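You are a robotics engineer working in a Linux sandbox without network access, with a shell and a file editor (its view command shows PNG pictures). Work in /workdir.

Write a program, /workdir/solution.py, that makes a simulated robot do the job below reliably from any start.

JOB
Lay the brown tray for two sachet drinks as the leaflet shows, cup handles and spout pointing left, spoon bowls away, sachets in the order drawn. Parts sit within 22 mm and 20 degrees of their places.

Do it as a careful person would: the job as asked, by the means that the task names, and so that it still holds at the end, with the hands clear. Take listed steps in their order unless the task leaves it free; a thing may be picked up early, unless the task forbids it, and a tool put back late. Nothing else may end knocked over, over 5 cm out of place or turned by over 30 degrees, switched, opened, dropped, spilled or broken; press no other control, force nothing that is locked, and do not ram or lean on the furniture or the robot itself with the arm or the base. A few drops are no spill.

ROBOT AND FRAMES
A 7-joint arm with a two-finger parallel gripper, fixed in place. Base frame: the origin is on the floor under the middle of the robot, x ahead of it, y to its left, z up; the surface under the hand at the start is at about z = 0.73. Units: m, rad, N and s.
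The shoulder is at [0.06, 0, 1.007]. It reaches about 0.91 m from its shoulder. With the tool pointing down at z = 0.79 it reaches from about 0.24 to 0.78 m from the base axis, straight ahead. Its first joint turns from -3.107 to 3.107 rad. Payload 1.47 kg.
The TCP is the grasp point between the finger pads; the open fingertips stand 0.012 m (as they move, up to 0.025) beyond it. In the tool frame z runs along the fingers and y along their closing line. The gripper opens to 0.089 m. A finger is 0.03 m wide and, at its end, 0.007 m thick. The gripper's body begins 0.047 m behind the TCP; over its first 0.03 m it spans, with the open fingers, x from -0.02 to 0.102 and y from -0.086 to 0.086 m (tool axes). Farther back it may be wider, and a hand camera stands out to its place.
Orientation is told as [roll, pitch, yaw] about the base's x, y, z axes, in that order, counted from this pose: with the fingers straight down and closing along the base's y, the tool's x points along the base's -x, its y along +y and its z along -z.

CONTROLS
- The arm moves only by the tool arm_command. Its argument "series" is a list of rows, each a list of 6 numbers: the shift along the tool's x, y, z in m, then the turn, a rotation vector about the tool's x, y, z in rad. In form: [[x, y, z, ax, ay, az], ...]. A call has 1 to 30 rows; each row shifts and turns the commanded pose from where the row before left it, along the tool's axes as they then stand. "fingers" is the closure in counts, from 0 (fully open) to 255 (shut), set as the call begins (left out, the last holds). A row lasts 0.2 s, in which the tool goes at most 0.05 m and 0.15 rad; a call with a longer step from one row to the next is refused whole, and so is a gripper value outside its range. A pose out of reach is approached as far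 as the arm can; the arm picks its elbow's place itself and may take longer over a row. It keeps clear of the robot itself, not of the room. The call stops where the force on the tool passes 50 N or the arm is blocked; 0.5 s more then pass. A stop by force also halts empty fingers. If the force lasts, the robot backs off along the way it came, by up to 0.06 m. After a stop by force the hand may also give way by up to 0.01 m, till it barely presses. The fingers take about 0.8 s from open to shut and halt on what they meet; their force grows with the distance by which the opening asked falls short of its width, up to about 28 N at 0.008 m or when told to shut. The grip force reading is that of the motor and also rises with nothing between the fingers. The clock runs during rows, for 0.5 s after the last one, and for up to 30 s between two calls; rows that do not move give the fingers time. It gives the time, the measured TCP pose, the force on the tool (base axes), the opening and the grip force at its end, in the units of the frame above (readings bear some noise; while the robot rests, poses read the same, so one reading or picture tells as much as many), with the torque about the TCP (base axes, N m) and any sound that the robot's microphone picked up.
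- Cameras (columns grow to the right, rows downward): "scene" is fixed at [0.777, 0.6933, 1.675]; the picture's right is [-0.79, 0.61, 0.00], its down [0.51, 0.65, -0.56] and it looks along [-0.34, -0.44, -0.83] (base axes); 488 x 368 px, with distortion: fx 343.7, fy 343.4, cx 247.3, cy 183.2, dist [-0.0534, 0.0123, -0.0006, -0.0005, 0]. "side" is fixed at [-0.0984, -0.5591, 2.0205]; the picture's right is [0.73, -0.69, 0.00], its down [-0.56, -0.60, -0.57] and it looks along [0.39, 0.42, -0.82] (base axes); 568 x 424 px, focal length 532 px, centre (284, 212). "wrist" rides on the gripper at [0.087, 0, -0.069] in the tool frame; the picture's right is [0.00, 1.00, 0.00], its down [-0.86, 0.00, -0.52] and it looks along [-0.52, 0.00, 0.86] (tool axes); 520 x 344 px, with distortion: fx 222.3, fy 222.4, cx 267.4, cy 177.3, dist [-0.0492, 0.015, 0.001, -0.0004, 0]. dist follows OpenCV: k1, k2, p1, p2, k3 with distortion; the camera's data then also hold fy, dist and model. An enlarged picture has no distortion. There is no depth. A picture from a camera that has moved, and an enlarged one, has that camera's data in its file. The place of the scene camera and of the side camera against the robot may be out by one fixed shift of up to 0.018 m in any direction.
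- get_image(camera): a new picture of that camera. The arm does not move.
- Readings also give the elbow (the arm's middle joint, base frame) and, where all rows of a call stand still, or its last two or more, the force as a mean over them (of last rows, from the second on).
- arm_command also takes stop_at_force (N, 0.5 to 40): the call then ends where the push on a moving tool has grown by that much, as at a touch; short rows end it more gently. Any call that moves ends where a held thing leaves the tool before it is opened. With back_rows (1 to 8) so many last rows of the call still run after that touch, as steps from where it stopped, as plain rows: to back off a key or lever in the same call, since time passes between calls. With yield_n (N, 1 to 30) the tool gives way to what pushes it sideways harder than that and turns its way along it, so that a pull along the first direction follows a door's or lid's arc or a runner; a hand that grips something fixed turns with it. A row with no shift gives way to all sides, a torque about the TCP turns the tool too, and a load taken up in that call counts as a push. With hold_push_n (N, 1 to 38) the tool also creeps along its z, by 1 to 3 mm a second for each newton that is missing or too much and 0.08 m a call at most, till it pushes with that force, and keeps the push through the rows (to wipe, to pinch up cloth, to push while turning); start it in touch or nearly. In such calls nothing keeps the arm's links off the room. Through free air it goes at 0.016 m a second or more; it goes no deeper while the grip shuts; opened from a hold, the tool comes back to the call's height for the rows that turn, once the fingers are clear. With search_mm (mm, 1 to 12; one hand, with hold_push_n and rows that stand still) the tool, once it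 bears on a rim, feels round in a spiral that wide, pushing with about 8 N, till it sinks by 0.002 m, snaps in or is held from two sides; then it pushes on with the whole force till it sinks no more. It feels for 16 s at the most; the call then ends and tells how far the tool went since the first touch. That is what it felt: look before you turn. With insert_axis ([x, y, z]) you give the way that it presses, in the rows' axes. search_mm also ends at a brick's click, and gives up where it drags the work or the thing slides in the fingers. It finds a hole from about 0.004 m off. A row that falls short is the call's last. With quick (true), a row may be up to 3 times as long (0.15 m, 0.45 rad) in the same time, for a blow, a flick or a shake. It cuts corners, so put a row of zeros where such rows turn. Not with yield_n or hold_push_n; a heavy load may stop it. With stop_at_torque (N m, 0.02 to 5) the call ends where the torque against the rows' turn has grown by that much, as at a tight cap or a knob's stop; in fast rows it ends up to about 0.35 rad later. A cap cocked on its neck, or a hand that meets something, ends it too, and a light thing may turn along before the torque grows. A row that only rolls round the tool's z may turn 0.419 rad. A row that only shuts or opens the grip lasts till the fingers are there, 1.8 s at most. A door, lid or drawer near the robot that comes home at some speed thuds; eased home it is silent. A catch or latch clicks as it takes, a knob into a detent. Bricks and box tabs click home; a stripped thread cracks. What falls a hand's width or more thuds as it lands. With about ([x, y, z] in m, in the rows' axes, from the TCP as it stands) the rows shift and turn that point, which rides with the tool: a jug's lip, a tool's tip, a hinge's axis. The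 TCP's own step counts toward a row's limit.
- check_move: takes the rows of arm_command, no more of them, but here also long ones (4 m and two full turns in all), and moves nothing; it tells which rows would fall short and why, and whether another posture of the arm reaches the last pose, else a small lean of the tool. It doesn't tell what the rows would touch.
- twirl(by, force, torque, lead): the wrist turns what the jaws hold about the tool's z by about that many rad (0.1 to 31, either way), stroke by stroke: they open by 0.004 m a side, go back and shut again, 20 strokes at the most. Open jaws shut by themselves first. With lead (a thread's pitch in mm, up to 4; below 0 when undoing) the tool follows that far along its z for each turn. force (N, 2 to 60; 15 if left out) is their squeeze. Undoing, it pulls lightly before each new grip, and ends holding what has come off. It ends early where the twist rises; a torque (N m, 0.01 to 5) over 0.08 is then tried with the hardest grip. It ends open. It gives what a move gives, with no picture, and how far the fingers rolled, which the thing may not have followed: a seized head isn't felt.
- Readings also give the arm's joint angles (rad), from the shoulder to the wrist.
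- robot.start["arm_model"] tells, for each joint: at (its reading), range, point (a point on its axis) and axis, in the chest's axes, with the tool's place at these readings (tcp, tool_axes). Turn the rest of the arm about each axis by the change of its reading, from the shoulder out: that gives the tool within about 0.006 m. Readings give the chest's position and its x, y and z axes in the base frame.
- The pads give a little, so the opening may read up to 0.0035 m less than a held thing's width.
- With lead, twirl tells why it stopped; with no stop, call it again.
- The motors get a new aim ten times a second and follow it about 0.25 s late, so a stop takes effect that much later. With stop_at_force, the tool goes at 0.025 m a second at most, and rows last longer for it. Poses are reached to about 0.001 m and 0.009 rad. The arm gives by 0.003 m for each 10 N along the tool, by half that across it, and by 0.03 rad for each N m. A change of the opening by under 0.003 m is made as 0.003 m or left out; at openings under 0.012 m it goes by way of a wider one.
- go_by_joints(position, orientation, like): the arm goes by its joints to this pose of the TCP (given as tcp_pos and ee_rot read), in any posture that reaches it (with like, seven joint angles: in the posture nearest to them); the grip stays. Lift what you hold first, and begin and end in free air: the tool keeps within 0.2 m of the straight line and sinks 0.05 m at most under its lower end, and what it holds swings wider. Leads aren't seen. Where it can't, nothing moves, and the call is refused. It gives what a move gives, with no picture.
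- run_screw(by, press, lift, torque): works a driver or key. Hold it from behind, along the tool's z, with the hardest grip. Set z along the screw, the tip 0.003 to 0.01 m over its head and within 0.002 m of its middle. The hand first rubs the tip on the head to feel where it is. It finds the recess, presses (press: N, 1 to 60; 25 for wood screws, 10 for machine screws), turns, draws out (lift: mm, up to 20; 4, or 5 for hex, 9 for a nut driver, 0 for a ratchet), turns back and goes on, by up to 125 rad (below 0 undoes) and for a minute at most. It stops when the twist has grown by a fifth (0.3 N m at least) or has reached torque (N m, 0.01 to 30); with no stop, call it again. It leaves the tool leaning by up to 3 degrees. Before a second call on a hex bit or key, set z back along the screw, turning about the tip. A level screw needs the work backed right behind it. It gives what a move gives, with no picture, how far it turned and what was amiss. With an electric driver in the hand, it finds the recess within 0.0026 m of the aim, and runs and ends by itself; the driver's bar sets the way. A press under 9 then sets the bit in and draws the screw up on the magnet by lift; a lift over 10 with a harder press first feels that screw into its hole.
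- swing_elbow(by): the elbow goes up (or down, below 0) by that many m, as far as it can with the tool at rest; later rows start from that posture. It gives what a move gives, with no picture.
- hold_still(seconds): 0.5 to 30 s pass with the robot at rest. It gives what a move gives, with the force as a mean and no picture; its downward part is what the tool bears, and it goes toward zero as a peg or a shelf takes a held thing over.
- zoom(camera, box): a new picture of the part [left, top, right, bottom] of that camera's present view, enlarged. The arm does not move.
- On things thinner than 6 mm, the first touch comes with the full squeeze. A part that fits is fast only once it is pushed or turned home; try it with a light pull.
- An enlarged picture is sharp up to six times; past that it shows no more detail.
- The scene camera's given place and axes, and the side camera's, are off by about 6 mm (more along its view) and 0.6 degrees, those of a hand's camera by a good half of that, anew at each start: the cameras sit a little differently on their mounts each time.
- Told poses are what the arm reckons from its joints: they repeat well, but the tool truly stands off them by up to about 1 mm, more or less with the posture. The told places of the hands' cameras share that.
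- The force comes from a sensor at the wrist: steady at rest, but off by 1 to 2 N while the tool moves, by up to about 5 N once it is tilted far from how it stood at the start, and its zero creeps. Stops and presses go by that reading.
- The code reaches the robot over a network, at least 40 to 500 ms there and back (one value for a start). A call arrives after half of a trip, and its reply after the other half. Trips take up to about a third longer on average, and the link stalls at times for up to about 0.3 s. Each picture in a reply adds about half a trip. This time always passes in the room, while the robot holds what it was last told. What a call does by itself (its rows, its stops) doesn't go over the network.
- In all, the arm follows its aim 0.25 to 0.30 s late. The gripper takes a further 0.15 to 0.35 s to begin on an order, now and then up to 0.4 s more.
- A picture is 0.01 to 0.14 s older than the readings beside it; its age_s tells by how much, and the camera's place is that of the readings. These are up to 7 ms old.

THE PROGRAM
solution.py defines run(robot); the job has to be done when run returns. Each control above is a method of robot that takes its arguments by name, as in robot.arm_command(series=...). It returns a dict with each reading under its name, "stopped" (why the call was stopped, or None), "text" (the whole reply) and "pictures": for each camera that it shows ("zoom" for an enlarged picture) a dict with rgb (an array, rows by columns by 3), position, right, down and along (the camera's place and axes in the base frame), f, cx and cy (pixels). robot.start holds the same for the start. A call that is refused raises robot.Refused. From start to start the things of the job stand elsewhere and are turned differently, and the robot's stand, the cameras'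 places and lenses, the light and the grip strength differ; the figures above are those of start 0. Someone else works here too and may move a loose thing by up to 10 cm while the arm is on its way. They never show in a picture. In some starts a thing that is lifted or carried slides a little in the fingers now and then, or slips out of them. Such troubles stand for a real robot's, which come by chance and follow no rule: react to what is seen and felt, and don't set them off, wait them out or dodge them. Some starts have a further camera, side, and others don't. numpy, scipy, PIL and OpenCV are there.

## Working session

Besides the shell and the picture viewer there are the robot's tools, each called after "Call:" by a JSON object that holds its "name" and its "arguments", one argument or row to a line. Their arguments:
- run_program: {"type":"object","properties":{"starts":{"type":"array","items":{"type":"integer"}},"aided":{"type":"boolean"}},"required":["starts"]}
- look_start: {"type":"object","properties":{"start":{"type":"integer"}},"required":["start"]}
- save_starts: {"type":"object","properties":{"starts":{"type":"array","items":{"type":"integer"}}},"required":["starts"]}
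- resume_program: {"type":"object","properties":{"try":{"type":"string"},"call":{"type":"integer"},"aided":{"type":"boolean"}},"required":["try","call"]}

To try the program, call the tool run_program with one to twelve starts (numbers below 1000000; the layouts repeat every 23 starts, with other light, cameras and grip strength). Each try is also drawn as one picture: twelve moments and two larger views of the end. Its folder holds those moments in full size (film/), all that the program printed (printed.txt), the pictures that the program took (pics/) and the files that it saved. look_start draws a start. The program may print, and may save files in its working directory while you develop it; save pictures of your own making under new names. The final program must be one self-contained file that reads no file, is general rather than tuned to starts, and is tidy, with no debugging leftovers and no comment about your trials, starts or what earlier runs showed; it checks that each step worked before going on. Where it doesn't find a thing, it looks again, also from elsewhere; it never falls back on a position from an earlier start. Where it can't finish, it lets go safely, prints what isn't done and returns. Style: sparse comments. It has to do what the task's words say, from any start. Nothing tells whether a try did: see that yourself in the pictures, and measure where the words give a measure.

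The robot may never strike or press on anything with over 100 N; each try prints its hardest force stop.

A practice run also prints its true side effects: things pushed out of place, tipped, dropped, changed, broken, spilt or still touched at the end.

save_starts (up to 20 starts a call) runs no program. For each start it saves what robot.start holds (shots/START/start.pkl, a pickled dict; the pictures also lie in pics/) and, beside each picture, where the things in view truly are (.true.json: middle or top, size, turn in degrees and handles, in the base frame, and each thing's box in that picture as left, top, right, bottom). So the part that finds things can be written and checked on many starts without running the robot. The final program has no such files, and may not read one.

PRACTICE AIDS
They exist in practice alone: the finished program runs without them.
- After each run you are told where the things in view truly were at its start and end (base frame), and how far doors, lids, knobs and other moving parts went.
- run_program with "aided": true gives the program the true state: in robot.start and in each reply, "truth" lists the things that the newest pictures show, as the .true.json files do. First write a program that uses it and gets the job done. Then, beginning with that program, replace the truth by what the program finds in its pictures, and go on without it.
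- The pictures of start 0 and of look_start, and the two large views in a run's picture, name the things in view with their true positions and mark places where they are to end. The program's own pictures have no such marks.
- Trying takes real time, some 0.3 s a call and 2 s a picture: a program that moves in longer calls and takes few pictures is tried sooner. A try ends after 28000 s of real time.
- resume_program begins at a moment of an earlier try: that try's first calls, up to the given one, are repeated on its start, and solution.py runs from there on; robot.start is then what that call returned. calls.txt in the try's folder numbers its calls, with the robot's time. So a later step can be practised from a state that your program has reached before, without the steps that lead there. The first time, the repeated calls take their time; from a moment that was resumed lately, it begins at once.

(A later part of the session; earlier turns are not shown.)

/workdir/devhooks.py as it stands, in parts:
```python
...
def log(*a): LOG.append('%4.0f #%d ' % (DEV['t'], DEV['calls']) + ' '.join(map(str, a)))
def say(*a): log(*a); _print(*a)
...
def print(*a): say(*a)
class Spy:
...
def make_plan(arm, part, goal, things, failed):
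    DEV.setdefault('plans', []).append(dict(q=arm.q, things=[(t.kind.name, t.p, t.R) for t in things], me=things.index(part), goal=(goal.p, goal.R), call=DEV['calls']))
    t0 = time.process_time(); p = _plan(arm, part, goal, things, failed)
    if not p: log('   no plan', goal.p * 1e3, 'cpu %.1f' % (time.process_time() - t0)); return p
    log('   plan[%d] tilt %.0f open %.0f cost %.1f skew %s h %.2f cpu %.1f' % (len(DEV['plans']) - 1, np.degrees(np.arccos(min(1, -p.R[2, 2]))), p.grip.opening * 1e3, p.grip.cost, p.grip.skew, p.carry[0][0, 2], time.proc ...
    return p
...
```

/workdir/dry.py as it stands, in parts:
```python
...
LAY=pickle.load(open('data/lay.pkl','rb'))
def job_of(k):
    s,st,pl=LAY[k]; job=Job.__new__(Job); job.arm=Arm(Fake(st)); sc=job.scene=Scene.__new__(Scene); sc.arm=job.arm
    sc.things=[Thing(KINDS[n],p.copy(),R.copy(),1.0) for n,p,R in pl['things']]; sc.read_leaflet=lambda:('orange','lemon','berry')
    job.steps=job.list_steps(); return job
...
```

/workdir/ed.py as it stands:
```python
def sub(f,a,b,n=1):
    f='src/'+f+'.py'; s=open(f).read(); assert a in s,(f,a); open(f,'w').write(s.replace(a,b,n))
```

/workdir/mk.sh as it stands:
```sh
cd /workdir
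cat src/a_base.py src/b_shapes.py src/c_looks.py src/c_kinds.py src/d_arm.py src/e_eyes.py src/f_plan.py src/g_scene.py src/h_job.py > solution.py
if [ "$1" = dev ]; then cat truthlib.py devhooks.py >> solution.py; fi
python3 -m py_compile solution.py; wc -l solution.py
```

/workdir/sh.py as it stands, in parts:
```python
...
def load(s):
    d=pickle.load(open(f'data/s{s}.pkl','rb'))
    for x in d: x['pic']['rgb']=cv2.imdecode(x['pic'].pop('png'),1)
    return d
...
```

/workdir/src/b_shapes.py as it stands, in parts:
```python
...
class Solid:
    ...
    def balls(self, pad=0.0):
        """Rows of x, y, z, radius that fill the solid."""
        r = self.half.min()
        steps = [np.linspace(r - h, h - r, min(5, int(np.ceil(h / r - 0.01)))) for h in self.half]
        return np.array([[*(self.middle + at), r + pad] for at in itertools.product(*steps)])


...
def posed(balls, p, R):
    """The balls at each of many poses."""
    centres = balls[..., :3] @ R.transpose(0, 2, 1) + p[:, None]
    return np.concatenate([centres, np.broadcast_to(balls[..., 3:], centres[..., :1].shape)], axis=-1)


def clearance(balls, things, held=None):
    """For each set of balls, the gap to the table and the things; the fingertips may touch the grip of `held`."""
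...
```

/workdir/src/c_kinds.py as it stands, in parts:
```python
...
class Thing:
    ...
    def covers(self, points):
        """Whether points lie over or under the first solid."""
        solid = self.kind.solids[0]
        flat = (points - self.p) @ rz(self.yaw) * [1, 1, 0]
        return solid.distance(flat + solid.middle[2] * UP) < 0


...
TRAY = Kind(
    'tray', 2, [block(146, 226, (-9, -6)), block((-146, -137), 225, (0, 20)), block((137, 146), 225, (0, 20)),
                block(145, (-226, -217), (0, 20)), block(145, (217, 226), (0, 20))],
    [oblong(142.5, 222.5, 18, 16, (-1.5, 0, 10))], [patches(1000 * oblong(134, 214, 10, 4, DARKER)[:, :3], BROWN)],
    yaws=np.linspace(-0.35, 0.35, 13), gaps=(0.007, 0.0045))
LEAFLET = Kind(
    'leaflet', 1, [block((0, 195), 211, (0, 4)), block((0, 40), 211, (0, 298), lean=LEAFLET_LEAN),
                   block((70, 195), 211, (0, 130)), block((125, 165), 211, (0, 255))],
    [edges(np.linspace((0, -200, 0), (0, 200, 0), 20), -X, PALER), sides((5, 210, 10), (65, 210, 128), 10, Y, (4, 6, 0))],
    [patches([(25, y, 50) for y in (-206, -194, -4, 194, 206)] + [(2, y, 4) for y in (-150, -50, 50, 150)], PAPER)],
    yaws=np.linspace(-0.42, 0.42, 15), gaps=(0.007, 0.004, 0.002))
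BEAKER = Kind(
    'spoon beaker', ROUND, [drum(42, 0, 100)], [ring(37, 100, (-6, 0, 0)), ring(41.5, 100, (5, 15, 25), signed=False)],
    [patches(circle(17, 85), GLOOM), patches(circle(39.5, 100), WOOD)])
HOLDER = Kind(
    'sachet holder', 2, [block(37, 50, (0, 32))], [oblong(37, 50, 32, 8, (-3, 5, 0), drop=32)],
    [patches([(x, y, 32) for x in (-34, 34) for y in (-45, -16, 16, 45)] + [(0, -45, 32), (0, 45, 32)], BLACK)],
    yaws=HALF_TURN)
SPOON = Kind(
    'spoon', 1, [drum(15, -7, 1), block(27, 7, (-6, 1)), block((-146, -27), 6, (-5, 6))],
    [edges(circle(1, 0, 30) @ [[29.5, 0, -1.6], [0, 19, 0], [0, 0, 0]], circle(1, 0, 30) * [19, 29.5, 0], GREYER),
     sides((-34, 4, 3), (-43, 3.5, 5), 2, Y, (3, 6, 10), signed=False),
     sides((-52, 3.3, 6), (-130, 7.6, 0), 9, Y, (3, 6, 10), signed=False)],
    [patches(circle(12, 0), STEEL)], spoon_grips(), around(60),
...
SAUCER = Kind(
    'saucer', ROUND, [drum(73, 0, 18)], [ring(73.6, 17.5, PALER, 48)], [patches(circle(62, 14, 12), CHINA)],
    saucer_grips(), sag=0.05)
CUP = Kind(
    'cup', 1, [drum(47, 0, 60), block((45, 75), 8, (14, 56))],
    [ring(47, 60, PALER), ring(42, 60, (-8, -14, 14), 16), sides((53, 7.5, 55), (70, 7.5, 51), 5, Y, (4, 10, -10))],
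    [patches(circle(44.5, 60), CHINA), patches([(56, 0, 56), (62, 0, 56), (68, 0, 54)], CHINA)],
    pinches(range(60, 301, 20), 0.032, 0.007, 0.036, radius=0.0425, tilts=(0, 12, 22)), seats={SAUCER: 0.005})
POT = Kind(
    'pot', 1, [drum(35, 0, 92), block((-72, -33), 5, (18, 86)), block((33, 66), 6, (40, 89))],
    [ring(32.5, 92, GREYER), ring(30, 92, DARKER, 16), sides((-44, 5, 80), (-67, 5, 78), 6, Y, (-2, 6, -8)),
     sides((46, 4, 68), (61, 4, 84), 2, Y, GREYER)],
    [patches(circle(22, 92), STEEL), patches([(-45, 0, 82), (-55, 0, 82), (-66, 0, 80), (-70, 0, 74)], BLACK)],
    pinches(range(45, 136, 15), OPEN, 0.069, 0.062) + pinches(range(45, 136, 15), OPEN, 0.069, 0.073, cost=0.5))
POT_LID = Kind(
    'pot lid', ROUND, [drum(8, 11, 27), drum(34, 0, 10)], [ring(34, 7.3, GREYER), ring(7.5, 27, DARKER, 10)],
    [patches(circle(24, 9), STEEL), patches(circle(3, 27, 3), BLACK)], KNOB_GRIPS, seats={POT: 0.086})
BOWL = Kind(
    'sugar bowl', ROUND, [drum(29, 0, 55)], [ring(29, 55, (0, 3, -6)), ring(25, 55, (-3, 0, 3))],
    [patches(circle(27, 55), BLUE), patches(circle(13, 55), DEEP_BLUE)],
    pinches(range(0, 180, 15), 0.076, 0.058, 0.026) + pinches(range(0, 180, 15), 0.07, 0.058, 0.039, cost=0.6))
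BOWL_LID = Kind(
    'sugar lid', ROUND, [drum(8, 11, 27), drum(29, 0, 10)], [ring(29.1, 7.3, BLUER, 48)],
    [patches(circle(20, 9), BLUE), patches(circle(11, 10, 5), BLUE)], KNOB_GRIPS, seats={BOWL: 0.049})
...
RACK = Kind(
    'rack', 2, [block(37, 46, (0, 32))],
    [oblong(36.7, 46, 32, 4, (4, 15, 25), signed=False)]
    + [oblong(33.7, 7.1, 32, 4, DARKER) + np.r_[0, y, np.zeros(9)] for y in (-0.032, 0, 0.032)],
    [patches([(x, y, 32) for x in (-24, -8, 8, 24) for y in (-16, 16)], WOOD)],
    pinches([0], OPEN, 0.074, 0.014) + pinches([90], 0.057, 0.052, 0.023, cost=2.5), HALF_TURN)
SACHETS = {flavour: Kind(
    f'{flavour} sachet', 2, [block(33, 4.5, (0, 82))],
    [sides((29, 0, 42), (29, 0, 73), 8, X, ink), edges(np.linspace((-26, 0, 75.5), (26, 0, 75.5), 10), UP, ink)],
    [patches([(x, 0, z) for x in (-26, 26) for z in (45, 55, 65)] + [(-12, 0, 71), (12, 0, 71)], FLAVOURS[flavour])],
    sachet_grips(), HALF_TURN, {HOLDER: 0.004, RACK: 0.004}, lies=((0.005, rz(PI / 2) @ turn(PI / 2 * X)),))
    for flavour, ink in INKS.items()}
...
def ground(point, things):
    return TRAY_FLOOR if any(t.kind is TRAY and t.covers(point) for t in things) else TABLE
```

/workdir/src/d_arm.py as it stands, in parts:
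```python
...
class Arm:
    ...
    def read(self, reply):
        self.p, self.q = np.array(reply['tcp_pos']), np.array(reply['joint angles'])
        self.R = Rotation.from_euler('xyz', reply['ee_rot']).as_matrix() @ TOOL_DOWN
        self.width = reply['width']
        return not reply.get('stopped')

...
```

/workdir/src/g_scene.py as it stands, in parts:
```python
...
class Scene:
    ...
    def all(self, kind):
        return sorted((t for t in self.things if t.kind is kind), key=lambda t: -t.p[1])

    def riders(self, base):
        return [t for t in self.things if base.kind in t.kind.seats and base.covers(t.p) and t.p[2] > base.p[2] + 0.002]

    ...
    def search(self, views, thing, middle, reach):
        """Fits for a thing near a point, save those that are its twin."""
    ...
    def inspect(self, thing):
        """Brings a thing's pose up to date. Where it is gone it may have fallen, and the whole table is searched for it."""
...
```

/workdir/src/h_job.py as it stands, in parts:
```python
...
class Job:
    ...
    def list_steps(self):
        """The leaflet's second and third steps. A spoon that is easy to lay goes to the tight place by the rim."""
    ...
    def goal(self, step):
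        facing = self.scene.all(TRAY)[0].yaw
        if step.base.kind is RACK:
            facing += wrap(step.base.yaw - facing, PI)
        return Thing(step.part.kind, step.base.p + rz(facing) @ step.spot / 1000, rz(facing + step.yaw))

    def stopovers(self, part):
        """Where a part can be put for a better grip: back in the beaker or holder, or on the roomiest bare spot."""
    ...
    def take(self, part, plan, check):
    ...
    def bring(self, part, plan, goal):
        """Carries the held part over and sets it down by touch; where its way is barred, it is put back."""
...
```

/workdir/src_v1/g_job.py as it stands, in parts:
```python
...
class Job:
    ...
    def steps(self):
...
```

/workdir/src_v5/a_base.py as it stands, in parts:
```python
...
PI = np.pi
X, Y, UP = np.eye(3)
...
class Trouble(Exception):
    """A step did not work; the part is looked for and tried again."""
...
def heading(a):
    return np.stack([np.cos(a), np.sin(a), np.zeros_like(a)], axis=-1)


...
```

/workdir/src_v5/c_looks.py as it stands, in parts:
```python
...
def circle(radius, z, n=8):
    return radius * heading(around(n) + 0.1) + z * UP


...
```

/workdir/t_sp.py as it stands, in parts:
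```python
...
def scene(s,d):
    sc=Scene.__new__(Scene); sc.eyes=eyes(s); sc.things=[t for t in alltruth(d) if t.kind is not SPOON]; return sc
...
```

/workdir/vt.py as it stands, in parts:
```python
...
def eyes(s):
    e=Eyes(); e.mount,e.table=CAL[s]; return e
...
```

```bash
cd /workdir; grep -n -A45 "LAY left cup" runs/043_start711/log.txt | cut -c1-170 | head -70; grep -B3 -A12 "way was barred" runs/043_start703/log.txt | cut -c1-170 | head -60
```

```text
87: 633 #315 LAY left cup
88- 640 #319   fit[114] saucer 0.93 at [411.7  74.1 735. ] moved [0.  0.1 0. ] yaw 0 tilt 0  cpu 0.1
89- 646 #323   fit[116] cup 0.76 at [555.6 252.  730. ] moved [-0.4 -0.   0. ] yaw -21 tilt 0  cpu 0.4
90- 646 #323    plan[8] tilt 0 open 32 cost 0.0 skew 0.0 h 0.84 cpu 0.1
91- 659 #328    shut 8.4
92- 672 #333    set [0.8 0.6 4.8] w 8.4
93- 679 #339   fit[119] cup 0.75 at [415.8  75.5 740. ] moved [4.  1.5 0. ] yaw 89 tilt 0  cpu 0.3
94- 679 #339    end left cup [4.  1.5 0. ] yaw -1 tilt 0 True
95- 679 #339 LAY right cup
96- 685 #343   fit[121] saucer 0.92 at [ 411.6 -131.5  735. ] moved [0.2 0.1 0. ] yaw 0 tilt 0  cpu 0.1
97- 690 #347   fit[123] cup 0.80 at [ 517.8 -370.2  730. ] moved [ 0.3 -0.1  0. ] yaw 25 tilt 0  cpu 0.4
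98- 690 #347    plan[9] tilt 0 open 32 cost 0.0 skew 0.0 h 0.84 cpu 0.2
99- 702 #352    shut 8.4
100- 711 #355       stopped stopped in row 6: the force on the tool changed by as much as was asked; the commanded pos w 8.1
101- 719 #357       stopped stopped in row 12: the force on the tool changed by as much as was asked; the commanded po w 8.1
102- 724 #359 right cup: its way was barred
103- 724 #359 LAY right cup
104- 730 #363   fit[126] saucer 0.67 at [416.6 -58.  735. ] moved [ 5.  73.5  0. ] yaw 0 tilt 0  cpu 0.2
105- 735 #367   fit[128] saucer 0.76 at [416.2 -59.9 735. ] moved [-0.4 -1.9  0. ] yaw 0 tilt 0  cpu 0.2
106- 740 #371   fit[130] cup 0.79 at [ 516.  -371.5  730. ] moved [-1.8 -1.4  0. ] yaw 25 tilt 0  cpu 0.4
107- 740 #371    plan[10] tilt 0 open 32 cost 0.0 skew 0.0 h 0.86 cpu 0.3
108- 752 #375    shut 8.4
109- 766 #380    set [ 2.2 -1.2  5.7] w 8.4
110- 774 #386   fit[132] cup 0.67 at [416.3 -66.8 740. ] moved [ 0.1 -6.9  0. ] yaw 87 tilt 0  cpu 0.4
111- 774 #386    end right cup [ 0.1 -6.9  0. ] yaw -3 tilt 0 True
112- 774 #386 LAY right saucer
113- 780 #390   fit[134] tray 0.61 at [472.2 -60.2 730. ] moved [ 1.3 -0.9  0. ] yaw 0 tilt 0  cpu 0.2
114- 786 #394   fit[136] saucer 0.68 at [416.6 -59.6 735. ] moved [0.4 0.3 0. ] yaw 0 tilt 0  cpu 0.2
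115- 786 #394 right saucer: something rests on it
116- 786 #394 LAY right saucer
117- 790 #398   fit[138] tray 0.60 at [472.5 -60.7 730. ] moved [ 1.7 -1.4  0. ] yaw 0 tilt 0  cpu 0.2
118- 796 #402   fit[140] saucer 0.67 at [416.6 -59.8 735. ] moved [ 0.  -0.3  0. ] yaw 0 tilt 0  cpu 0.2
119- 796 #402 right saucer: something rests on it
120- 796 #402 LAY right saucer
121- 801 #406   fit[142] tray 0.60 at [472.5 -60.7 730. ] moved [ 1.7 -1.4  0. ] yaw 0 tilt 0  cpu 0.2
122- 808 #410   fit[144] saucer 0.68 at [416.8 -59.8 735. ] moved [0.2 0.  0. ] yaw 0 tilt 0  cpu 0.1
123- 808 #410 right saucer: something rests on it
124- 808 #410 LAY right saucer
125- 813 #414   fit[146] tray 0.59 at [472.2 -60.2 730. ] moved [ 1.3 -0.9  0. ] yaw 0 tilt 0  cpu 0.2
126- 820 #418   fit[148] saucer 0.66 at [416.9 -59.9 735. ] moved [ 0.1 -0.1  0. ] yaw 0 tilt 0  cpu 0.2
127- 820 #418 right saucer: something rests on it
128- 820 #418 LAY right saucer
129- 826 #422   fit[150] tray 0.59 at [472.2 -60.2 730. ] moved [ 1.3 -0.9  0. ] yaw 0 tilt 0  cpu 0.2
130- 832 #426   fit[152] saucer 0.67 at [416.8 -59.8 735. ] moved [-0.1  0.1  0. ] yaw 0 tilt 0  cpu 0.2
131- 832 #426 right saucer: something rests on it
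132- 832 #426 LAY right saucer
 235 #151    plan[1] tilt 14 open 50 cost 4.0 skew -0.15 h 1.00 cpu 3.4
 248 #155    shut 38.1
 262 #159       stopped stopped in row 6: the force on the tool changed by as much as was asked; the commanded pos w 38.1
 284 #165 left spoon: its way was barred
 284 #165 LAY left spoon
 288 #169   fit[70] tray 0.81 at [470.3  41.3 730. ] moved [ 0.8 -0.1  0. ] yaw 0 tilt 0  cpu 0.2
 293 #173   fit[72] spoon beaker 0.47 at [543.9 513.3 730. ] moved [-3.6  0.3  0. ] yaw 0 tilt 0  cpu 0.1
 298 #177   fit[74] spoon 0.52 at [515.1 557.4 857.3] moved [-3.2  1.1  2.1] yaw 128 tilt 119  cpu 0.2
 298 #177    plan[2] tilt 12 open 50 cost 4.0 skew -0.15 h 1.00 cpu 3.4
 311 #181    shut 38.1
 325 #185       stopped stopped in row 6: the force on the tool changed by as much as was asked; the commanded pos w 38.1
 348 #191 left spoon: its way was barred
 348 #191 LAY left spoon
 352 #195   fit[76] tray 0.81 at [470.3  41.3 730. ] moved [ 0.8 -0.1  0. ] yaw 0 tilt 0  cpu 0.2
 356 #199   fit[78] spoon beaker 0.48 at [544.6 516.2 730. ] moved [0.7 2.9 0. ] yaw 0 tilt 0  cpu 0.1
 361 #203   fit[80] spoon 0.54 at [513.6 556.2 856.8] moved [-1.5 -1.2 -0.5] yaw 128 tilt 125  cpu 0.2
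 361 #203    plan[3] tilt 46 open 50 cost 6.1 skew -0.28 h 0.99 cpu 2.8
 373 #207    shut 39.1
 396 #213    set [-0.  -0.2 -0.3] w 38.1
 402 #219   fit[82] spoon 0.69 at [482.8  76.4 745.3] moved [-0.6  0.8  0.3] yaw 12 tilt 9  cpu 0.2
 402 #219    end left spoon [-0.6  0.8  0.3] yaw 11 tilt 9 True
 402 #219 LAY left saucer
 407 #223   fit[84] tray 0.64 at [470.3  42.2 730. ] moved [0.8 0.8 0. ] yaw 0 tilt 0  cpu 0.2
 411 #227   fit[86] saucer 0.88 at [361.2 378.  730. ] moved [-0.2  0.1  0. ] yaw 0 tilt 0  cpu 0.1
```

View /workdir/runs/043_start711/film.png

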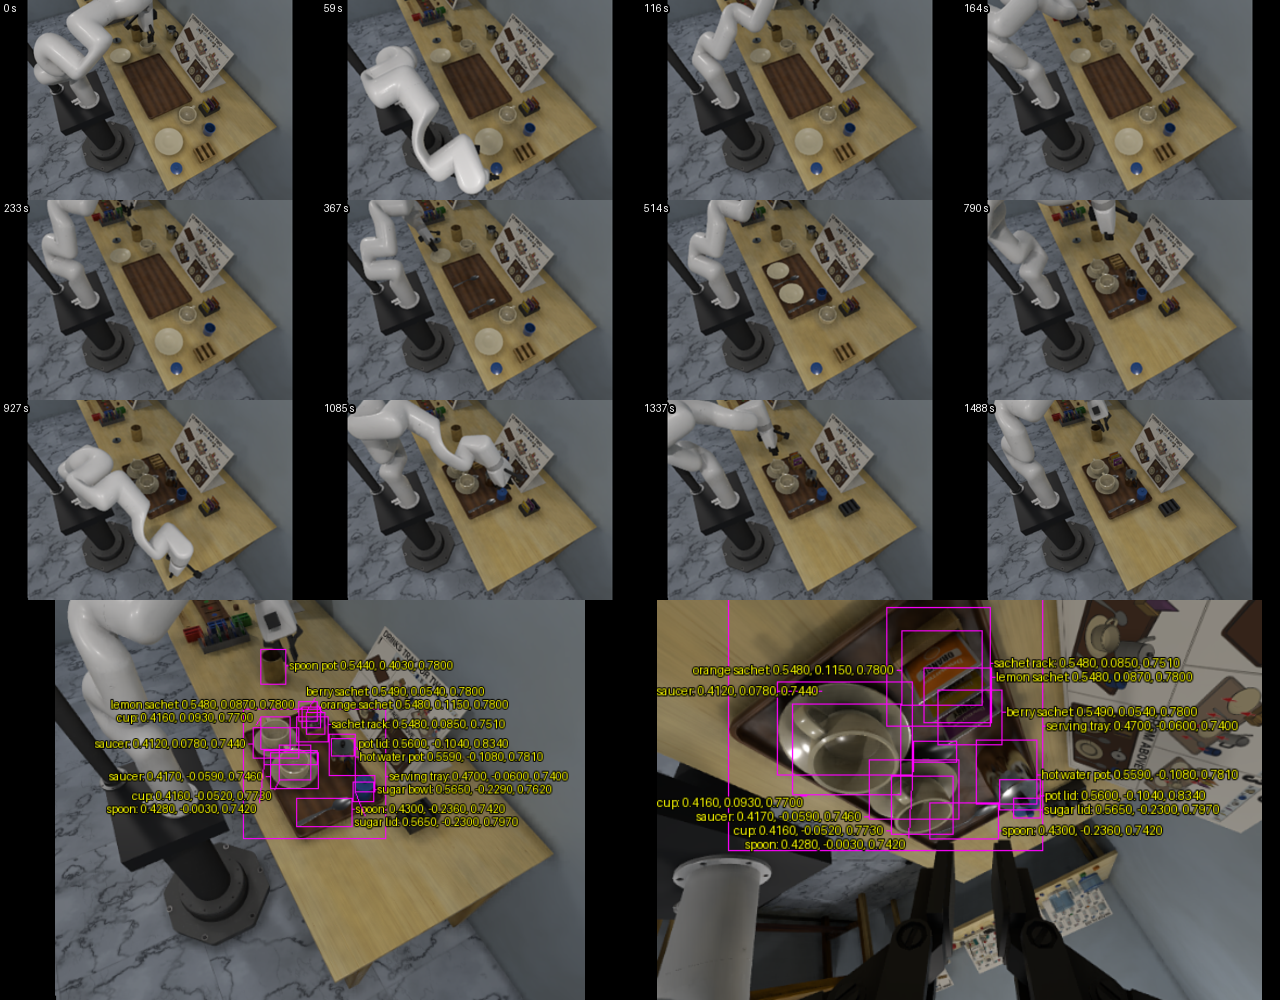

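```bash
cd /workdir; python3 - <<'E'
import re,glob,collections,numpy as np
n=0; C=collections.Counter()
for f in sorted(glob.glob('runs/0[1-4]*/log.txt')):
    txt=open(f).read()
    if 'LAY' not in txt or 'DROP' in txt: continue
    n+=1; tag=None; done=set(); prev=[]
    for l in txt.split('\n'):
        m=re.search(r'LAY (.*)',l)
        if m: tag=m[1]
        m=re.search(r'fit\[(\d+)\] (.+?) (\d\.\d\d) at \[\s*(\S+)\s+(\S+)\s+(\S+)\s*\] moved \[\s*(\S+)\s+(\S+)\s+(\S+)\s*\]',l)
        if m and tag:
            d=np.hypot(float(m[7]),float(m[8]))
            if d>14 and float(m[3])>0.4:
                ontray=abs(float(m[6])-735)<1 or float(m[6])>738
                slipped=any('slipped' in p for p in prev[-8:]); just=any(' set ' in p for p in prev[-3:])
                key=(m[2],'tray' if ontray else 'table','slip' if slipped else 'just set' if just else '')
                C[key]+=1
                if (ontray and not slipped and m[2]!='spoon') or m[2] in('tray','spoon beaker','sachet holder'): print(f[5:17],tag,l[:110])
        prev.append(l)
print(n); 
for k,v in sorted(C.items()): print(k,v)
E
```

```text
043_start711 right cup  730 #363   fit[126] saucer 0.67 at [416.6 -58.  735. ] moved [ 5.  73.5  0. ] yaw 0 tilt 0  cpu 0.2
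89
('cup', 'table', '') 4
('pot', 'table', '') 2
('pot lid', 'table', '') 2
('rack', 'table', '') 6
('saucer', 'table', '') 9
('saucer', 'table', 'slip') 1
('saucer', 'tray', '') 1
('spoon', 'table', 'slip') 1
('spoon', 'tray', 'just set') 2
('spoon', 'tray', 'slip') 3
('sugar bowl', 'table', '') 2
('sugar bowl', 'table', 'slip') 1
('sugar lid', 'table', '') 3
('sugar lid', 'table', 'slip') 1
```

```bash
cd /workdir; sed -n 340,362p runs/043_start711/calls.txt | cut -c1-260; ls runs/043_start711/pics | wc -l; ls runs/043_start711/film
```

```text
340 682.7 s go_by_joints
341 683.0 s zoom
342 685.3 s go_by_joints
343 685.6 s zoom
344 687.9 s go_by_joints
345 688.3 s zoom
346 690.2 s go_by_joints
347 690.5 s zoom
348 693.0 s arm_command
349 694.7 s go_by_joints
350 699.8 s arm_command
351 700.1 s zoom
352 702.3 s arm_command
353 704.0 s arm_command
354 708.9 s arm_command
355 710.8 s arm_command
356 715.9 s arm_command
357 719.2 s arm_command
358 720.9 s arm_command
359 724.4 s arm_command
360 727.0 s go_by_joints
361 727.4 s zoom
362 729.5 s go_by_joints
628
00_0s.png
01_59s.png
02_116s.png
03_164s.png
04_233s.png
05_367s.png
06_514s.png
07_790s.png
08_927s.png
09_1085s.png
10_1337s.png
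11_1488s.png
```

```bash
cd /workdir; cp solution.py dev_043.py; cat > solution.py <<'E'
import numpy as np
def run(robot):
    print(robot.start['t'], robot.start['tcp_pos'], robot.start['width'])
    for cam in ('scene', 'wrist'):
        r = robot.get_image(camera=cam)
        print(cam, [(t['name'], np.round(t.get('centre', t.get('middle', [0])), 3).tolist()) for t in r.get('truth', []) if t['name'] in ('saucer', 'cup', 'spoon')])
E
```

```text
(no output)
```

Call:
{"name": "resume_program", "arguments": {
  "try": "043_start711",
  "call": 353,
  "aided": true
}}

```text
start 711: the program ran to its end; ended at 705 s after 2 calls; force stops 0; side effects: dt cup1 is still touched; picture: runs/044_start711/film.png
truly, at the start (base frame, m): serving tray middle [0.47, -0.06, 0.74], turned -90.0 degrees; saucer middle [0.359, 0.271, 0.739], turned -94.0 degrees; cup middle [0.568, 0.248, 0.76], turned -21.0 degrees; spoon middle [0.529, 0.39, 0.809], turned -159.0 degrees; saucer middle [0.362, -0.444, 0.739], turned -93.0 degrees; cup middle [0.529, -0.364, 0.76], turned 25.0 degrees; spoon middle [0.532, 0.411, 0.809], turned 139.0 degrees; sachet rack middle [0.493, -0.581, 0.746], turned 88.0 degrees; orange sachet middle [0.696, -0.375, 0.775], turned -90.0 degrees; lemon sachet middle [0.632, -0.375, 0.775], turned -90.0 degrees; berry sachet middle [0.664, -0.375, 0.775], turned -90.0 degrees; hot water pot middle [0.783, 0.29, 0.776], turned -71.0 degrees; pot lid middle [0.392, 0.45, 0.743], turned -150.0 degrees; sugar bowl middle [0.578, -0.492, 0.757], turned 87.0 degrees; sugar lid middle [0.33, -0.581, 0.743], turned -112.0 degrees; leaflet middle [0.791, -0.054, 0.863], turned -92.0 degrees
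truly, at the end (base frame, m): serving tray middle [0.47, -0.06, 0.74], turned -90.0 degrees; saucer middle [0.412, 0.074, 0.744], turned 177.0 degrees; cup middle [0.416, 0.089, 0.77], turned 89.0 degrees; spoon middle [0.43, -0.236, 0.742], turned 0.0 degrees; saucer middle [0.412, -0.131, 0.744], turned 11.0 degrees; cup middle [0.523, -0.37, 0.778], turned 23.0 degrees; spoon middle [0.426, -0.026, 0.742], turned -1.0 degrees; sachet rack middle [0.556, 0.084, 0.751], turned -180.0 degrees; orange sachet middle [0.696, -0.375, 0.775], turned -90.0 degrees; lemon sachet middle [0.632, -0.375, 0.775], turned -90.0 degrees; berry sachet middle [0.664, -0.375, 0.775], turned -90.0 degrees; hot water pot middle [0.559, -0.108, 0.781], turned -89.0 degrees; pot lid middle [0.392, 0.45, 0.743], turned -150.0 degrees; sugar bowl middle [0.564, -0.229, 0.762], turned 102.0 degrees; sugar lid middle [0.33, -0.581, 0.743], turned -112.0 degrees
truly, parts that move: light switch rocker turns from -7 (shut) to 7 (open) degrees: 7 at the start, 7 to 7 on the way, 7 at the end
704.0 [0.4862, -0.4015, 0.8379] 0.0084
scene [('saucer', [0.412, 0.074, 0.744]), ('cup', [0.416, 0.089, 0.77]), ('spoon', [0.43, -0.236, 0.742]), ('saucer', [0.412, -0.131, 0.744]), ('cup', [0.523, -0.37, 0.779]), ('spoon', [0.426, -0.026, 0.742])]
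wrist [('saucer', [0.412, 0.074, 0.744]), ('cup', [0.416, 0.089, 0.77]), ('spoon', [0.43, -0.236, 0.742]), ('saucer', [0.412, -0.131, 0.744]), ('cup', [0.524, -0.37, 0.778]), ('spoon', [0.426, -0.026, 0.742])]
```

```bash
cd /workdir; ls runs/044_start711/pics; python3 - <<'E'
import cv2,glob,numpy as np,json
fs=sorted(glob.glob('runs/044_start711/pics/*.png')); print(fs)
sc=[f for f in fs if 'scene' in f][-1]; wr=[f for f in fs if 'wrist' in f][-1]
a=cv2.imread(sc); b=cv2.imread(wr); print(a.shape)
a=cv2.resize(a[130:300,200:400],None,fx=4,fy=4,interpolation=cv2.INTER_CUBIC); b=cv2.resize(b,(int(b.shape[1]*680/b.shape[0]),680))
cv2.imwrite('pics/m1.png',np.hstack([a,b]))
E
```

```text
400_scene.json
400_scene.png
401_wrist.json
401_wrist.png
['runs/044_start711/pics/400_scene.png', 'runs/044_start711/pics/401_wrist.png']
(368, 488, 3)
```

View /workdir/pics/m1.png

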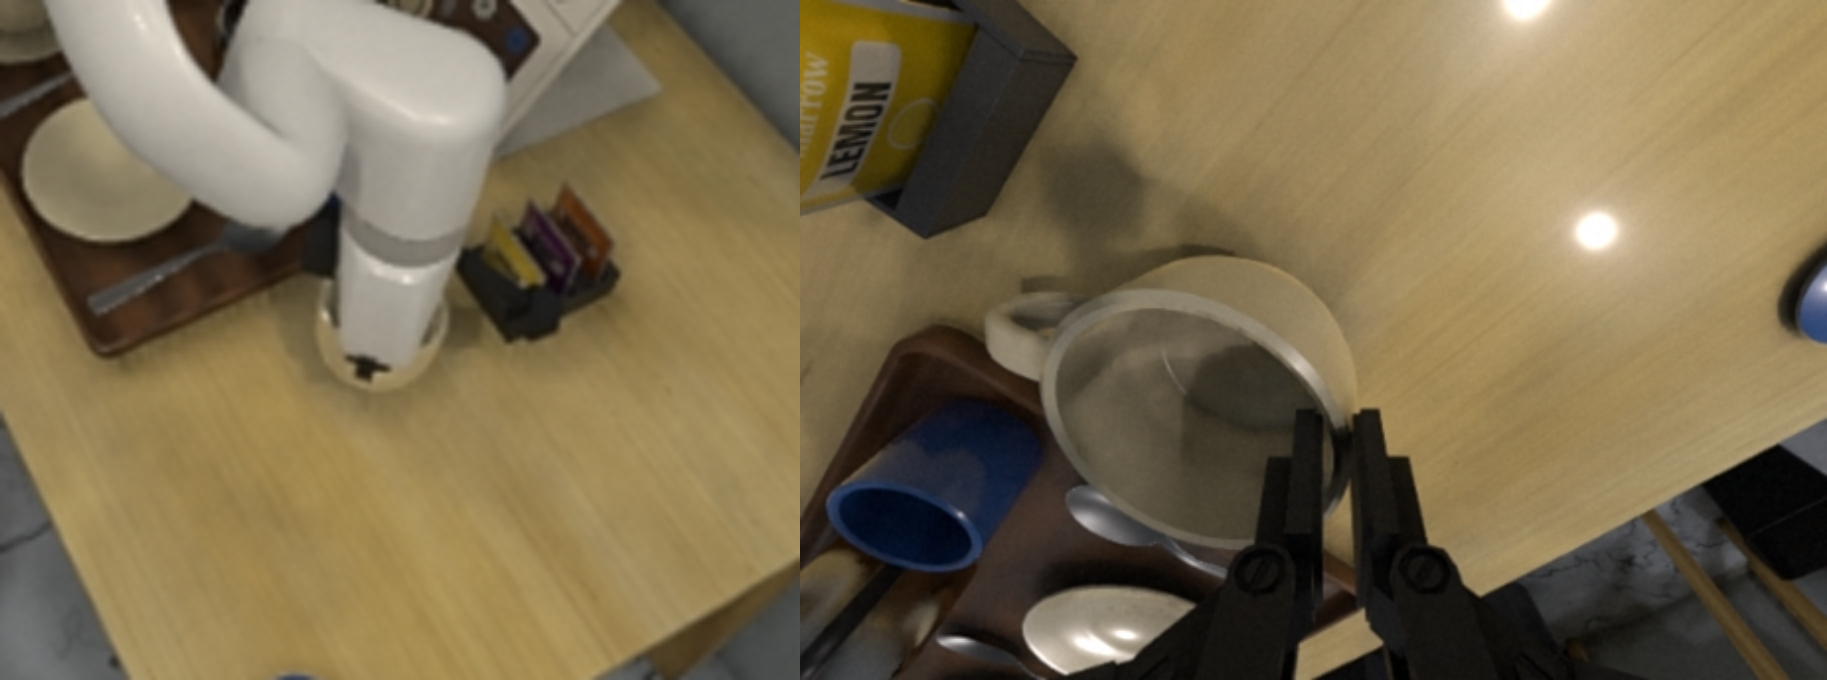

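Call:
{"name": "resume_program", "arguments": {
  "try": "043_start711",
  "call": 354,
  "aided": true
}}

```text
start 711: the program ran to its end; ended at 710 s after 2 calls; force stops 0; side effects: dt cup1 is still touched; picture: runs/045_start711/film.png
truly, at the start (base frame, m): serving tray middle [0.47, -0.06, 0.74], turned -90.0 degrees; saucer middle [0.359, 0.271, 0.739], turned -94.0 degrees; cup middle [0.568, 0.248, 0.76], turned -21.0 degrees; spoon middle [0.529, 0.39, 0.809], turned -159.0 degrees; saucer middle [0.362, -0.444, 0.739], turned -93.0 degrees; cup middle [0.529, -0.364, 0.76], turned 25.0 degrees; spoon middle [0.532, 0.411, 0.809], turned 139.0 degrees; sachet rack middle [0.493, -0.581, 0.746], turned 88.0 degrees; orange sachet middle [0.696, -0.375, 0.775], turned -90.0 degrees; lemon sachet middle [0.632, -0.375, 0.775], turned -90.0 degrees; berry sachet middle [0.664, -0.375, 0.775], turned -90.0 degrees; hot water pot middle [0.783, 0.29, 0.776], turned -71.0 degrees; pot lid middle [0.392, 0.45, 0.743], turned -150.0 degrees; sugar bowl middle [0.578, -0.492, 0.757], turned 87.0 degrees; sugar lid middle [0.33, -0.581, 0.743], turned -112.0 degrees; leaflet middle [0.791, -0.054, 0.863], turned -92.0 degrees
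truly, at the end (base frame, m): serving tray middle [0.47, -0.06, 0.74], turned -90.0 degrees; saucer middle [0.412, 0.078, 0.744], turned 177.0 degrees; cup middle [0.416, 0.092, 0.77], turned 89.0 degrees; spoon middle [0.43, -0.236, 0.742], turned 0.0 degrees; saucer middle [0.416, -0.059, 0.746], turned 17.0 degrees; cup middle [0.413, -0.123, 0.782], turned 88.0 degrees; spoon middle [0.428, -0.003, 0.742], turned -16.0 degrees; sachet rack middle [0.556, 0.084, 0.751], turned -180.0 degrees; orange sachet middle [0.696, -0.375, 0.775], turned -90.0 degrees; lemon sachet middle [0.632, -0.375, 0.775], turned -90.0 degrees; berry sachet middle [0.664, -0.375, 0.775], turned -90.0 degrees; hot water pot middle [0.559, -0.108, 0.781], turned -89.0 degrees; pot lid middle [0.392, 0.45, 0.743], turned -150.0 degrees; sugar bowl middle [0.564, -0.229, 0.762], turned 102.0 degrees; sugar lid middle [0.33, -0.581, 0.743], turned -112.0 degrees; leaflet middle [0.791, -0.054, 0.863], turned -92.0 degrees
708.9 [0.4264, -0.1712, 0.841] 0.0081
scene [('saucer', [0.412, 0.078, 0.744]), ('cup', [0.416, 0.092, 0.77]), ('spoon', [0.43, -0.236, 0.742]), ('saucer', [0.416, -0.059, 0.746]), ('cup', [0.413, -0.123, 0.782]), ('spoon', [0.428, -0.003, 0.742])]
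wrist [('saucer', [0.412, 0.078, 0.744]), ('cup', [0.416, 0.092, 0.77]), ('spoon', [0.43, -0.236, 0.742]), ('saucer', [0.416, -0.059, 0.746]), ('cup', [0.413, -0.123, 0.782]), ('spoon', [0.428, -0.003, 0.742])]
```

```bash
cd /workdir; python3 - <<'E'
import re,glob,collections,numpy as np
S=collections.defaultdict(list); T=collections.Counter(); H=collections.defaultdict(list)
for f in sorted(glob.glob('runs/0[1-4]*/log.txt')):
    txt=open(f).read()
    if 'LAY' not in txt or 'DROP' in txt or int(f[5:8])<21: continue
    tag=None; t0=c0=0
    for l in txt.split('\n'):
        m=re.search(r'LAY (.*)',l)
        if m: tag=m[1].replace('left ','').replace('right ',''); tag='sachet' if 'sachet' in tag else tag
        m=re.search(r' h (\S+) cpu',l)
        if m: H[tag].append(float(m[1]))
        m=re.search(r'#(\d+) +shut',l)
        if m: c0=int(m[1])
        m=re.search(r' set \[\s*(\S+)\s+(\S+)\s+(\S+)\s*\]',l)
        if m: S[tag].append(float(m[3]))
        m=re.search(r'#(\d+) .*: (its way was barred|it slipped in the fingers|the grip missed|the fingers met something)',l)
        if m: T[tag,m[2]]+=1; print(f[5:17],tag,m[2],'calls since shut',int(m[1])-c0) if 'slip' in m[2] or 'barr' in m[2] else 0
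for k,v in S.items(): v=np.sort(v); print(k,len(v),np.percentile(v,[0,5,50,95]).round(1),v[-6:],'h',np.percentile(H[k],[5,50,95]))
print(T)
E
```

```text
038_start600 saucer it slipped in the fingers calls since shut 8
038_start600 pot lid it slipped in the fingers calls since shut 3
038_start604 sugar lid it slipped in the fingers calls since shut 3
039_start612 spoon it slipped in the fingers calls since shut 6
039_start615 saucer it slipped in the fingers calls since shut 3
039_start619 saucer it slipped in the fingers calls since shut 8
040_start619 saucer it slipped in the fingers calls since shut 7
040_start619 sugar bowl it slipped in the fingers calls since shut 4
040_start631 spoon it slipped in the fingers calls since shut 5
040_start631 pot lid it slipped in the fingers calls since shut 3
040_start631 sachet its way was barred calls since shut 9
041_start103 saucer it slipped in the fingers calls since shut 5
041_start300 pot lid it slipped in the fingers calls since shut 3
041_start600 spoon it slipped in the fingers calls since shut 7
043_start703 spoon its way was barred calls since shut 10
043_start703 spoon its way was barred calls since shut 10
043_start711 cup its way was barred calls since shut 7
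saucer 144 [-1.4 -0.7  1.3  2.7] [3.  3.  3.  3.1 3.2 3.6] h [0.84 0.84 0.88]
spoon 150 [-0.8 -0.5  0.3  1. ] [1.1 1.1 1.1 1.1 2.4 5.7] h [0.98 0.99 1.  ]
rack 72 [-0.9 -0.5  0.2  5.2] [ 3.8  4.3  6.3  7.2  9.3 10.8] h [0.81 0.85 0.89]
pot 71 [-0.7 -0.4  0.3  2.4] [ 1.4  1.9  2.9  3.4  6.  10.1] h [0.86 0.86 0.9 ]
sugar bowl 72 [-1.  -0.5  0.3  1.6] [1.5 1.6 1.7 2.2 3.7 4.7] h [0.83  0.83  0.873]
cup 144 [2.6 2.9 3.5 4.8] [5.6 5.7 6.  7.4 7.6 7.7] h [0.84 0.84 0.84]
sugar lid 72 [-0.8 -0.5  0.4  1.1] [1.  1.1 1.1 1.2 4.  4.8] h [0.86 0.86 0.87]
pot lid 71 [-0.7 -0.4  0.3  3.8] [3.3 3.4 4.2 4.2 6.5 7.2] h [0.9 0.9 0.9]
sachet 216 [-0.8 -0.4  0.4  5.8] [ 6.7  6.7  6.8  7.4 10.2 12.6] h [0.9  0.9  0.92]
Counter({('saucer', 'the fingers met something'): 6, ('saucer', 'it slipped in the fingers'): 5, ('pot lid', 'it slipped in the fingers'): 3, ('spoon', 'it slipped in the fingers'): 3, ('spoon', 'its way was barred'): 2, ('cup', 'the fingers met something'): 1, ('sugar lid', 'it slipped in the fingers'): 1, ('pot', 'the fingers met something'): 1, ('sugar bowl', 'it slipped in the fingers'): 1, ('sachet', 'its way was barred'): 1, ('rack', 'the fingers met something'): 1, ('cup', 'its way was barred'): 1})
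```

```bash
cd /workdir; cp dev_043.py solution.py; cat > tback.py <<'E'
exec(open('dry.py').read().split("if __name__")[0])
import collections
rng=np.random.default_rng(0); C=collections.defaultdict(list)
for k in (map(int,sys.argv[1:]) if sys.argv[1:] else sorted(LAY)[::3]):
    job=job_of(k); tray=job.scene.all(TRAY)[0]
    job.spots=[t.p+0.005*UP*(t.kind is TRAY) for t in job.scene.things if t.kind in (TRAY,SAUCER,CUP)]
    home={s.part:(s.part.p,s.part.R) for s in job.steps}
    for s in job.steps:
        g=job.goal(s); s.part.p,s.part.R=g.p,g.R
    for s in job.steps[2:7]:
        part=s.part; g=job.goal(s); kids=[c for c in job.steps if c.base is part]; keep=[(c.part.p,c.part.R) for c in kids]
        for c in kids:
            ok=any(make_plan(job.arm,c.part,stop,job.scene.things,[]) for stop in job.stopovers(c.part)); C['aside '+c.part.kind.name].append(ok)
            c.part.p,c.part.R=home[c.part]
        n=0
        for _ in range(200):
            d=rng.uniform(0.016,0.08)*heading(np.array(rng.uniform(0,2*PI))); part.p=g.p+d
            b=np.vstack([x.balls() for x in part.kind.solids]); b=b[:, :]; 
            rim=np.c_[circle(part.kind.solids[0].half[0]*1000-2,14,24)/1000,np.zeros(24)]
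            if clearance(posed(rim,part.p[None],part.R[None]),[t for t in job.scene.things if t is not part and t.kind is not SPOON]).min()<-0.001: continue
            ok=bool(make_plan(job.arm,part,g,job.scene.things,[])); C[s.name].append(ok); n+=1
            if not ok: print(k,s.name,(d*1e3).round())
            if n==4: break
        part.p=g.p
        for c,(p,R) in zip(kids,keep): c.part.p,c.part.R=p,R
print({k:(sum(v),len(v)) for k,v in C.items()})
E
OMP_NUM_THREADS=1 timeout 550 python3 tback.py
```

```text
0 left saucer [-7. 56.  0.]
0 left saucer [19.  2.  0.]
0 left saucer [ -7. -54.   0.]
0 left saucer [28. 56.  0.]
3 left saucer [ 4. 66.  0.]
3 left saucer [22. 30.  0.]
3 left saucer [ 13. -43.   0.]
3 left saucer [29. 10.  0.]
6 left saucer [25. -4.  0.]
6 left saucer [ 32. -66.   0.]
6 left saucer [ 5. 46.  0.]
6 left saucer [-32.  -8.   0.]
9 left saucer [-10. -32.   0.]
9 left saucer [-37.  17.   0.]
9 left saucer [-24.  61.   0.]
9 left saucer [ 22. -25.   0.]
12 left saucer [-21.  18.   0.]
12 left saucer [ -3. -20.   0.]
12 left saucer [-17.  13.   0.]
12 left saucer [-71.  12.   0.]
15 left saucer [ 15. -59.   0.]
15 left saucer [-29.  60.   0.]
15 left saucer [10. 66.  0.]
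15 left saucer [-34.  19.   0.]
18 left saucer [ 24. -47.   0.]
18 left saucer [ 19. -46.   0.]
18 left saucer [-47.  64.   0.]
18 left saucer [-21.  17.   0.]
21 left saucer [-28. -14.   0.]
21 left saucer [-18. -51.   0.]
21 left saucer [-9. 23.  0.]
21 left saucer [ 3. 38.  0.]
{'aside cup': (16, 16), 'left saucer': (0, 32), 'right saucer': (32, 32), 'aside sugar lid': (8, 8), 'sugar bowl': (32, 32), 'aside pot lid': (8, 8), 'pot': (32, 32), 'aside orange sachet': (8, 8), 'aside lemon sachet': (8, 8), 'aside berry sachet': (8, 8), 'rack': (32, 32)}
```

```bash
cd /workdir; sed -e "s/    for s in job.steps\[2:7\]:/    for s in job.steps[7:]: s.part.p,s.part.R=home[s.part]\n    for s in job.steps[2:3]:/" -e "s/kids=\[c for c in job.steps if c.base is part\]/kids=[]/" tback.py > tback2.py; OMP_NUM_THREADS=1 timeout 550 python3 tback2.py
```

```text
0 left saucer [-7. 56.  0.]
0 left saucer [19.  2.  0.]
0 left saucer [ -7. -54.   0.]
0 left saucer [28. 56.  0.]
3 left saucer [-69. -18.   0.]
3 left saucer [-31.  16.   0.]
3 left saucer [13. 13.  0.]
3 left saucer [-35. -47.   0.]
6 left saucer [-41.  37.   0.]
6 left saucer [-35. -49.   0.]
6 left saucer [-46.  39.   0.]
6 left saucer [ -4. -24.   0.]
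9 left saucer [-18.  46.   0.]
9 left saucer [ 36. -30.   0.]
9 left saucer [-47.  59.   0.]
9 left saucer [-23.  47.   0.]
12 left saucer [-28.  46.   0.]
12 left saucer [ 32. -26.   0.]
12 left saucer [-22. -21.   0.]
12 left saucer [ 11. -19.   0.]
15 left saucer [ 4. 66.  0.]
15 left saucer [22. 30.  0.]
15 left saucer [ 13. -43.   0.]
15 left saucer [29. 10.  0.]
18 left saucer [13. 40.  0.]
18 left saucer [-19. -11.   0.]
18 left saucer [-17. -31.   0.]
18 left saucer [ 27. -10.   0.]
21 left saucer [31. 24.  0.]
21 left saucer [-43.  22.   0.]
21 left saucer [-74.  19.   0.]
21 left saucer [-64.   1.   0.]
{'left saucer': (0, 32)}
```

```bash
cd /workdir; rm -rf src_v6; cp -r src src_v6; python3 - <<'E'
from ed import sub
sub('c_kinds', "tilts=(0, 12, 22)), seats={SAUCER: 0.005})", "tilts=(0, 12, 22)), seats={SAUCER: 0.005}, sag=0.03)")
sub('c_kinds', '''    """`turns` counts the headings that look alike, `seats` tells how high it stands on or in other kinds,
    `rests` in about which attitudes it may end after a fall, and `lies` how high and how it lies on flat ground."""''',
'''    """`turns` counts the headings that look alike. `seats` tells how high it stands on or in other kinds, `sag` how low
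    it may come to hang in the fingers, `rests` in about which attitudes it may end after a fall, and `lies` how high and
    how it lies on flat ground."""''')
sub('h_job', "4 if part.kind.sag else 1", "4 if part.kind is SAUCER else 1")
sub('h_job', '''        if self.scene.riders(part):
            raise Trouble('something rests on it')
        if plan :=''', '''        if plan :=''')
sub('h_job', '''    def lay(self, step):
        scene, part = self.scene, step.part
        scene.inspect(step.base)
''', '''    def set_aside(self, part):
        self.scene.inspect(part)
        for stop in self.stopovers(part):
            if plan := make_plan(self.arm, part, stop, self.scene.things, []):
                self.take(part, plan, check=False)
                self.bring(part, plan, stop)
                return self.scene.inspect(part)
        raise Trouble(f'the {part.kind.name} is in its way')

    def lay(self, step):
        scene, part = self.scene, step.part
        scene.inspect(step.base)
        if self.waits(step):
            return
''')
sub('h_job', '''        failed = [grip for p''', '''        for rider in [other.part for other in self.steps if other.base is part]:
            if part.covers(rider.p) or self.goal(step).covers(rider.p):
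                return self.set_aside(rider)
        failed = [grip for p''')
sub('h_job', '''    def next_step(self):
        """Stage by stage; within a stage, a part that will not go now gets further turns after the others."""
        undone = self.undone()
        ready = [step for step in undone if step.tries < 12 and not any(other.part is step.base for other in undone)]
''', '''    def waits(self, step):
        return any(other.part is step.base for other in self.undone())

    def next_step(self):
        """Stage by stage; within a stage, a part that will not go now gets further turns after the others."""
        ready = [step for step in self.undone() if step.tries < 12 and not self.waits(step)]
''')
E
cat > mkr.py <<'E'
"""usage: mkr.py RUN SHOT [PLAN]: dev build that resumes with the scene as it was at that fit; with PLAN, the part is already gripped"""
import sys,os,pickle,base64,numpy as np
os.system('sh mk.sh dev')
D=pickle.load(open(f'runs/{sys.argv[1]}/shots.pkl','rb')); f=D['shots'][int(sys.argv[2])]['fit']
things=list(f['things']); things[f['me']]=(f['kind'],*f['fit'][:2])
blob=dict(start=D['start'],things=things,first=D['plans'][0]['things'],mount=f['mount'],table=f['table'],plan=D['plans'][int(sys.argv[3])] if sys.argv[3:] else None)
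open('solution.py','a').write(f'''
import base64
BLOB = pickle.loads(base64.b64decode({base64.b64encode(pickle.dumps(blob))!r}))
KINDS = {{k.name: k for k in (TRAY, LEAFLET, BEAKER, HOLDER, SPOON, SAUCER, CUP, POT, POT_LID, BOWL, BOWL_LID, RACK, *SACHETS.values())}}
_spy = Spy.__init__
def spy(s, r):
    _spy(s, r)
    for k in ('arm_model', 'chest position'): s.start[k] = BLOB['start'][k]
Spy.__init__ = spy
def prepare(self):
    sc = self.scene; sc.things = [Thing(KINDS[n], p, R, 1.0) for n, p, R in BLOB['first']]
    sc.eyes.mount, sc.eyes.table = BLOB['mount'], BLOB['table']; sc.read_leaflet = lambda: ('orange', 'lemon', 'berry')
    self.steps = self.list_steps(); self.spots = [t.p + 0.005 * UP * (t.kind is TRAY) for t in sc.things if t.kind in (TRAY, SAUCER, CUP)]
    for t, (n, p, R) in zip(sc.things, BLOB['things']): t.p, t.R = p, R
    if pl := BLOB['plan']:
        part = sc.things[pl['me']]; goal = Thing(part.kind, *pl['goal']); q = self.arm.q; self.arm.q = pl['q']
        plan = make_plan(self.arm, part, goal, sc.things, []); self.arm.q = q
        self.arm.trail = [(p, plan.R) for p in (plan.approach[0], *plan.approach[2:])]
        try: self.bring(part, plan, goal); sc.inspect(part)
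        except Trouble as e: say('resumed:', e)
Job.prepare = prepare
''')
E
python3 mkr.py 043_start711 123 9; ALL=1 OMP_NUM_THREADS=1 timeout 500 python3 dry.py 2>&1 | sed -E 's/(rspo|lspo|lsau|rsau|ssug|ppot|rrac|oora|llem|bber)[^ ]* ?//g'
```

```text
1340 solution.py
0 5s lcup:c0.0,g23,h13 rcup:c0.0,g23,h13 
1 9s lcup:c0.0,g23,h13 rcup:c0.0,g23,h13 
2 6s lcup:c0.0,g23,h13 rcup:c0.0,g23,h13 
3 6s lcup:c0.0,g23,h13 rcup:c0.0,g23,h13 
4 5s lcup:c0.0,g23,h13 rcup:c0.0,g23,h13 
5 10s lcup:c0.0,g23,h13 rcup:c0.0,g23,h13 
6 8s lcup:c0.0,g23,h13 rcup:c0.0,g23,h13 
7 6s lcup:c0.0,g23,h13 rcup:c0.0,g23,h13 
8 5s lcup:c0.0,g23,h13 rcup:c0.0,g23,h13 
9 7s lcup:c0.0,g23,h13 rcup:c0.0,g23,h13 
10 5s lcup:c0.0,g23,h13 rcup:c0.0,g23,h13 
11 11s lcup:c0.0,g23,h13 rcup:c0.0,g23,h13 
12 8s lcup:c0.0,g23,h13 rcup:c0.0,g23,h13 
13 7s lcup:c0.0,g23,h13 rcup:c0.0,g23,h13 
14 8s lcup:c0.0,g23,h13 rcup:c0.0,g23,h13 
15 7s lcup:c0.0,g23,h13 rcup:c0.0,g23,h13 
16 7s lcup:c0.0,g23,h13 rcup:c0.0,g23,h13 
17 6s lcup:c0.0,g23,h13 rcup:c0.0,g23,h13 
18 7s lcup:c0.0,g23,h13 rcup:c0.0,g23,h13 
19 5s lcup:c0.0,g23,h13 rcup:c0.0,g23,h13 
20 6s lcup:c0.0,g23,h13 rcup:c0.0,g23,h13 
21 6s lcup:c0.0,g23,h13 rcup:c0.0,g23,h13 
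22 5s lcup:c0.0,g23,h13 rcup:c0.0,g23,h13 
```

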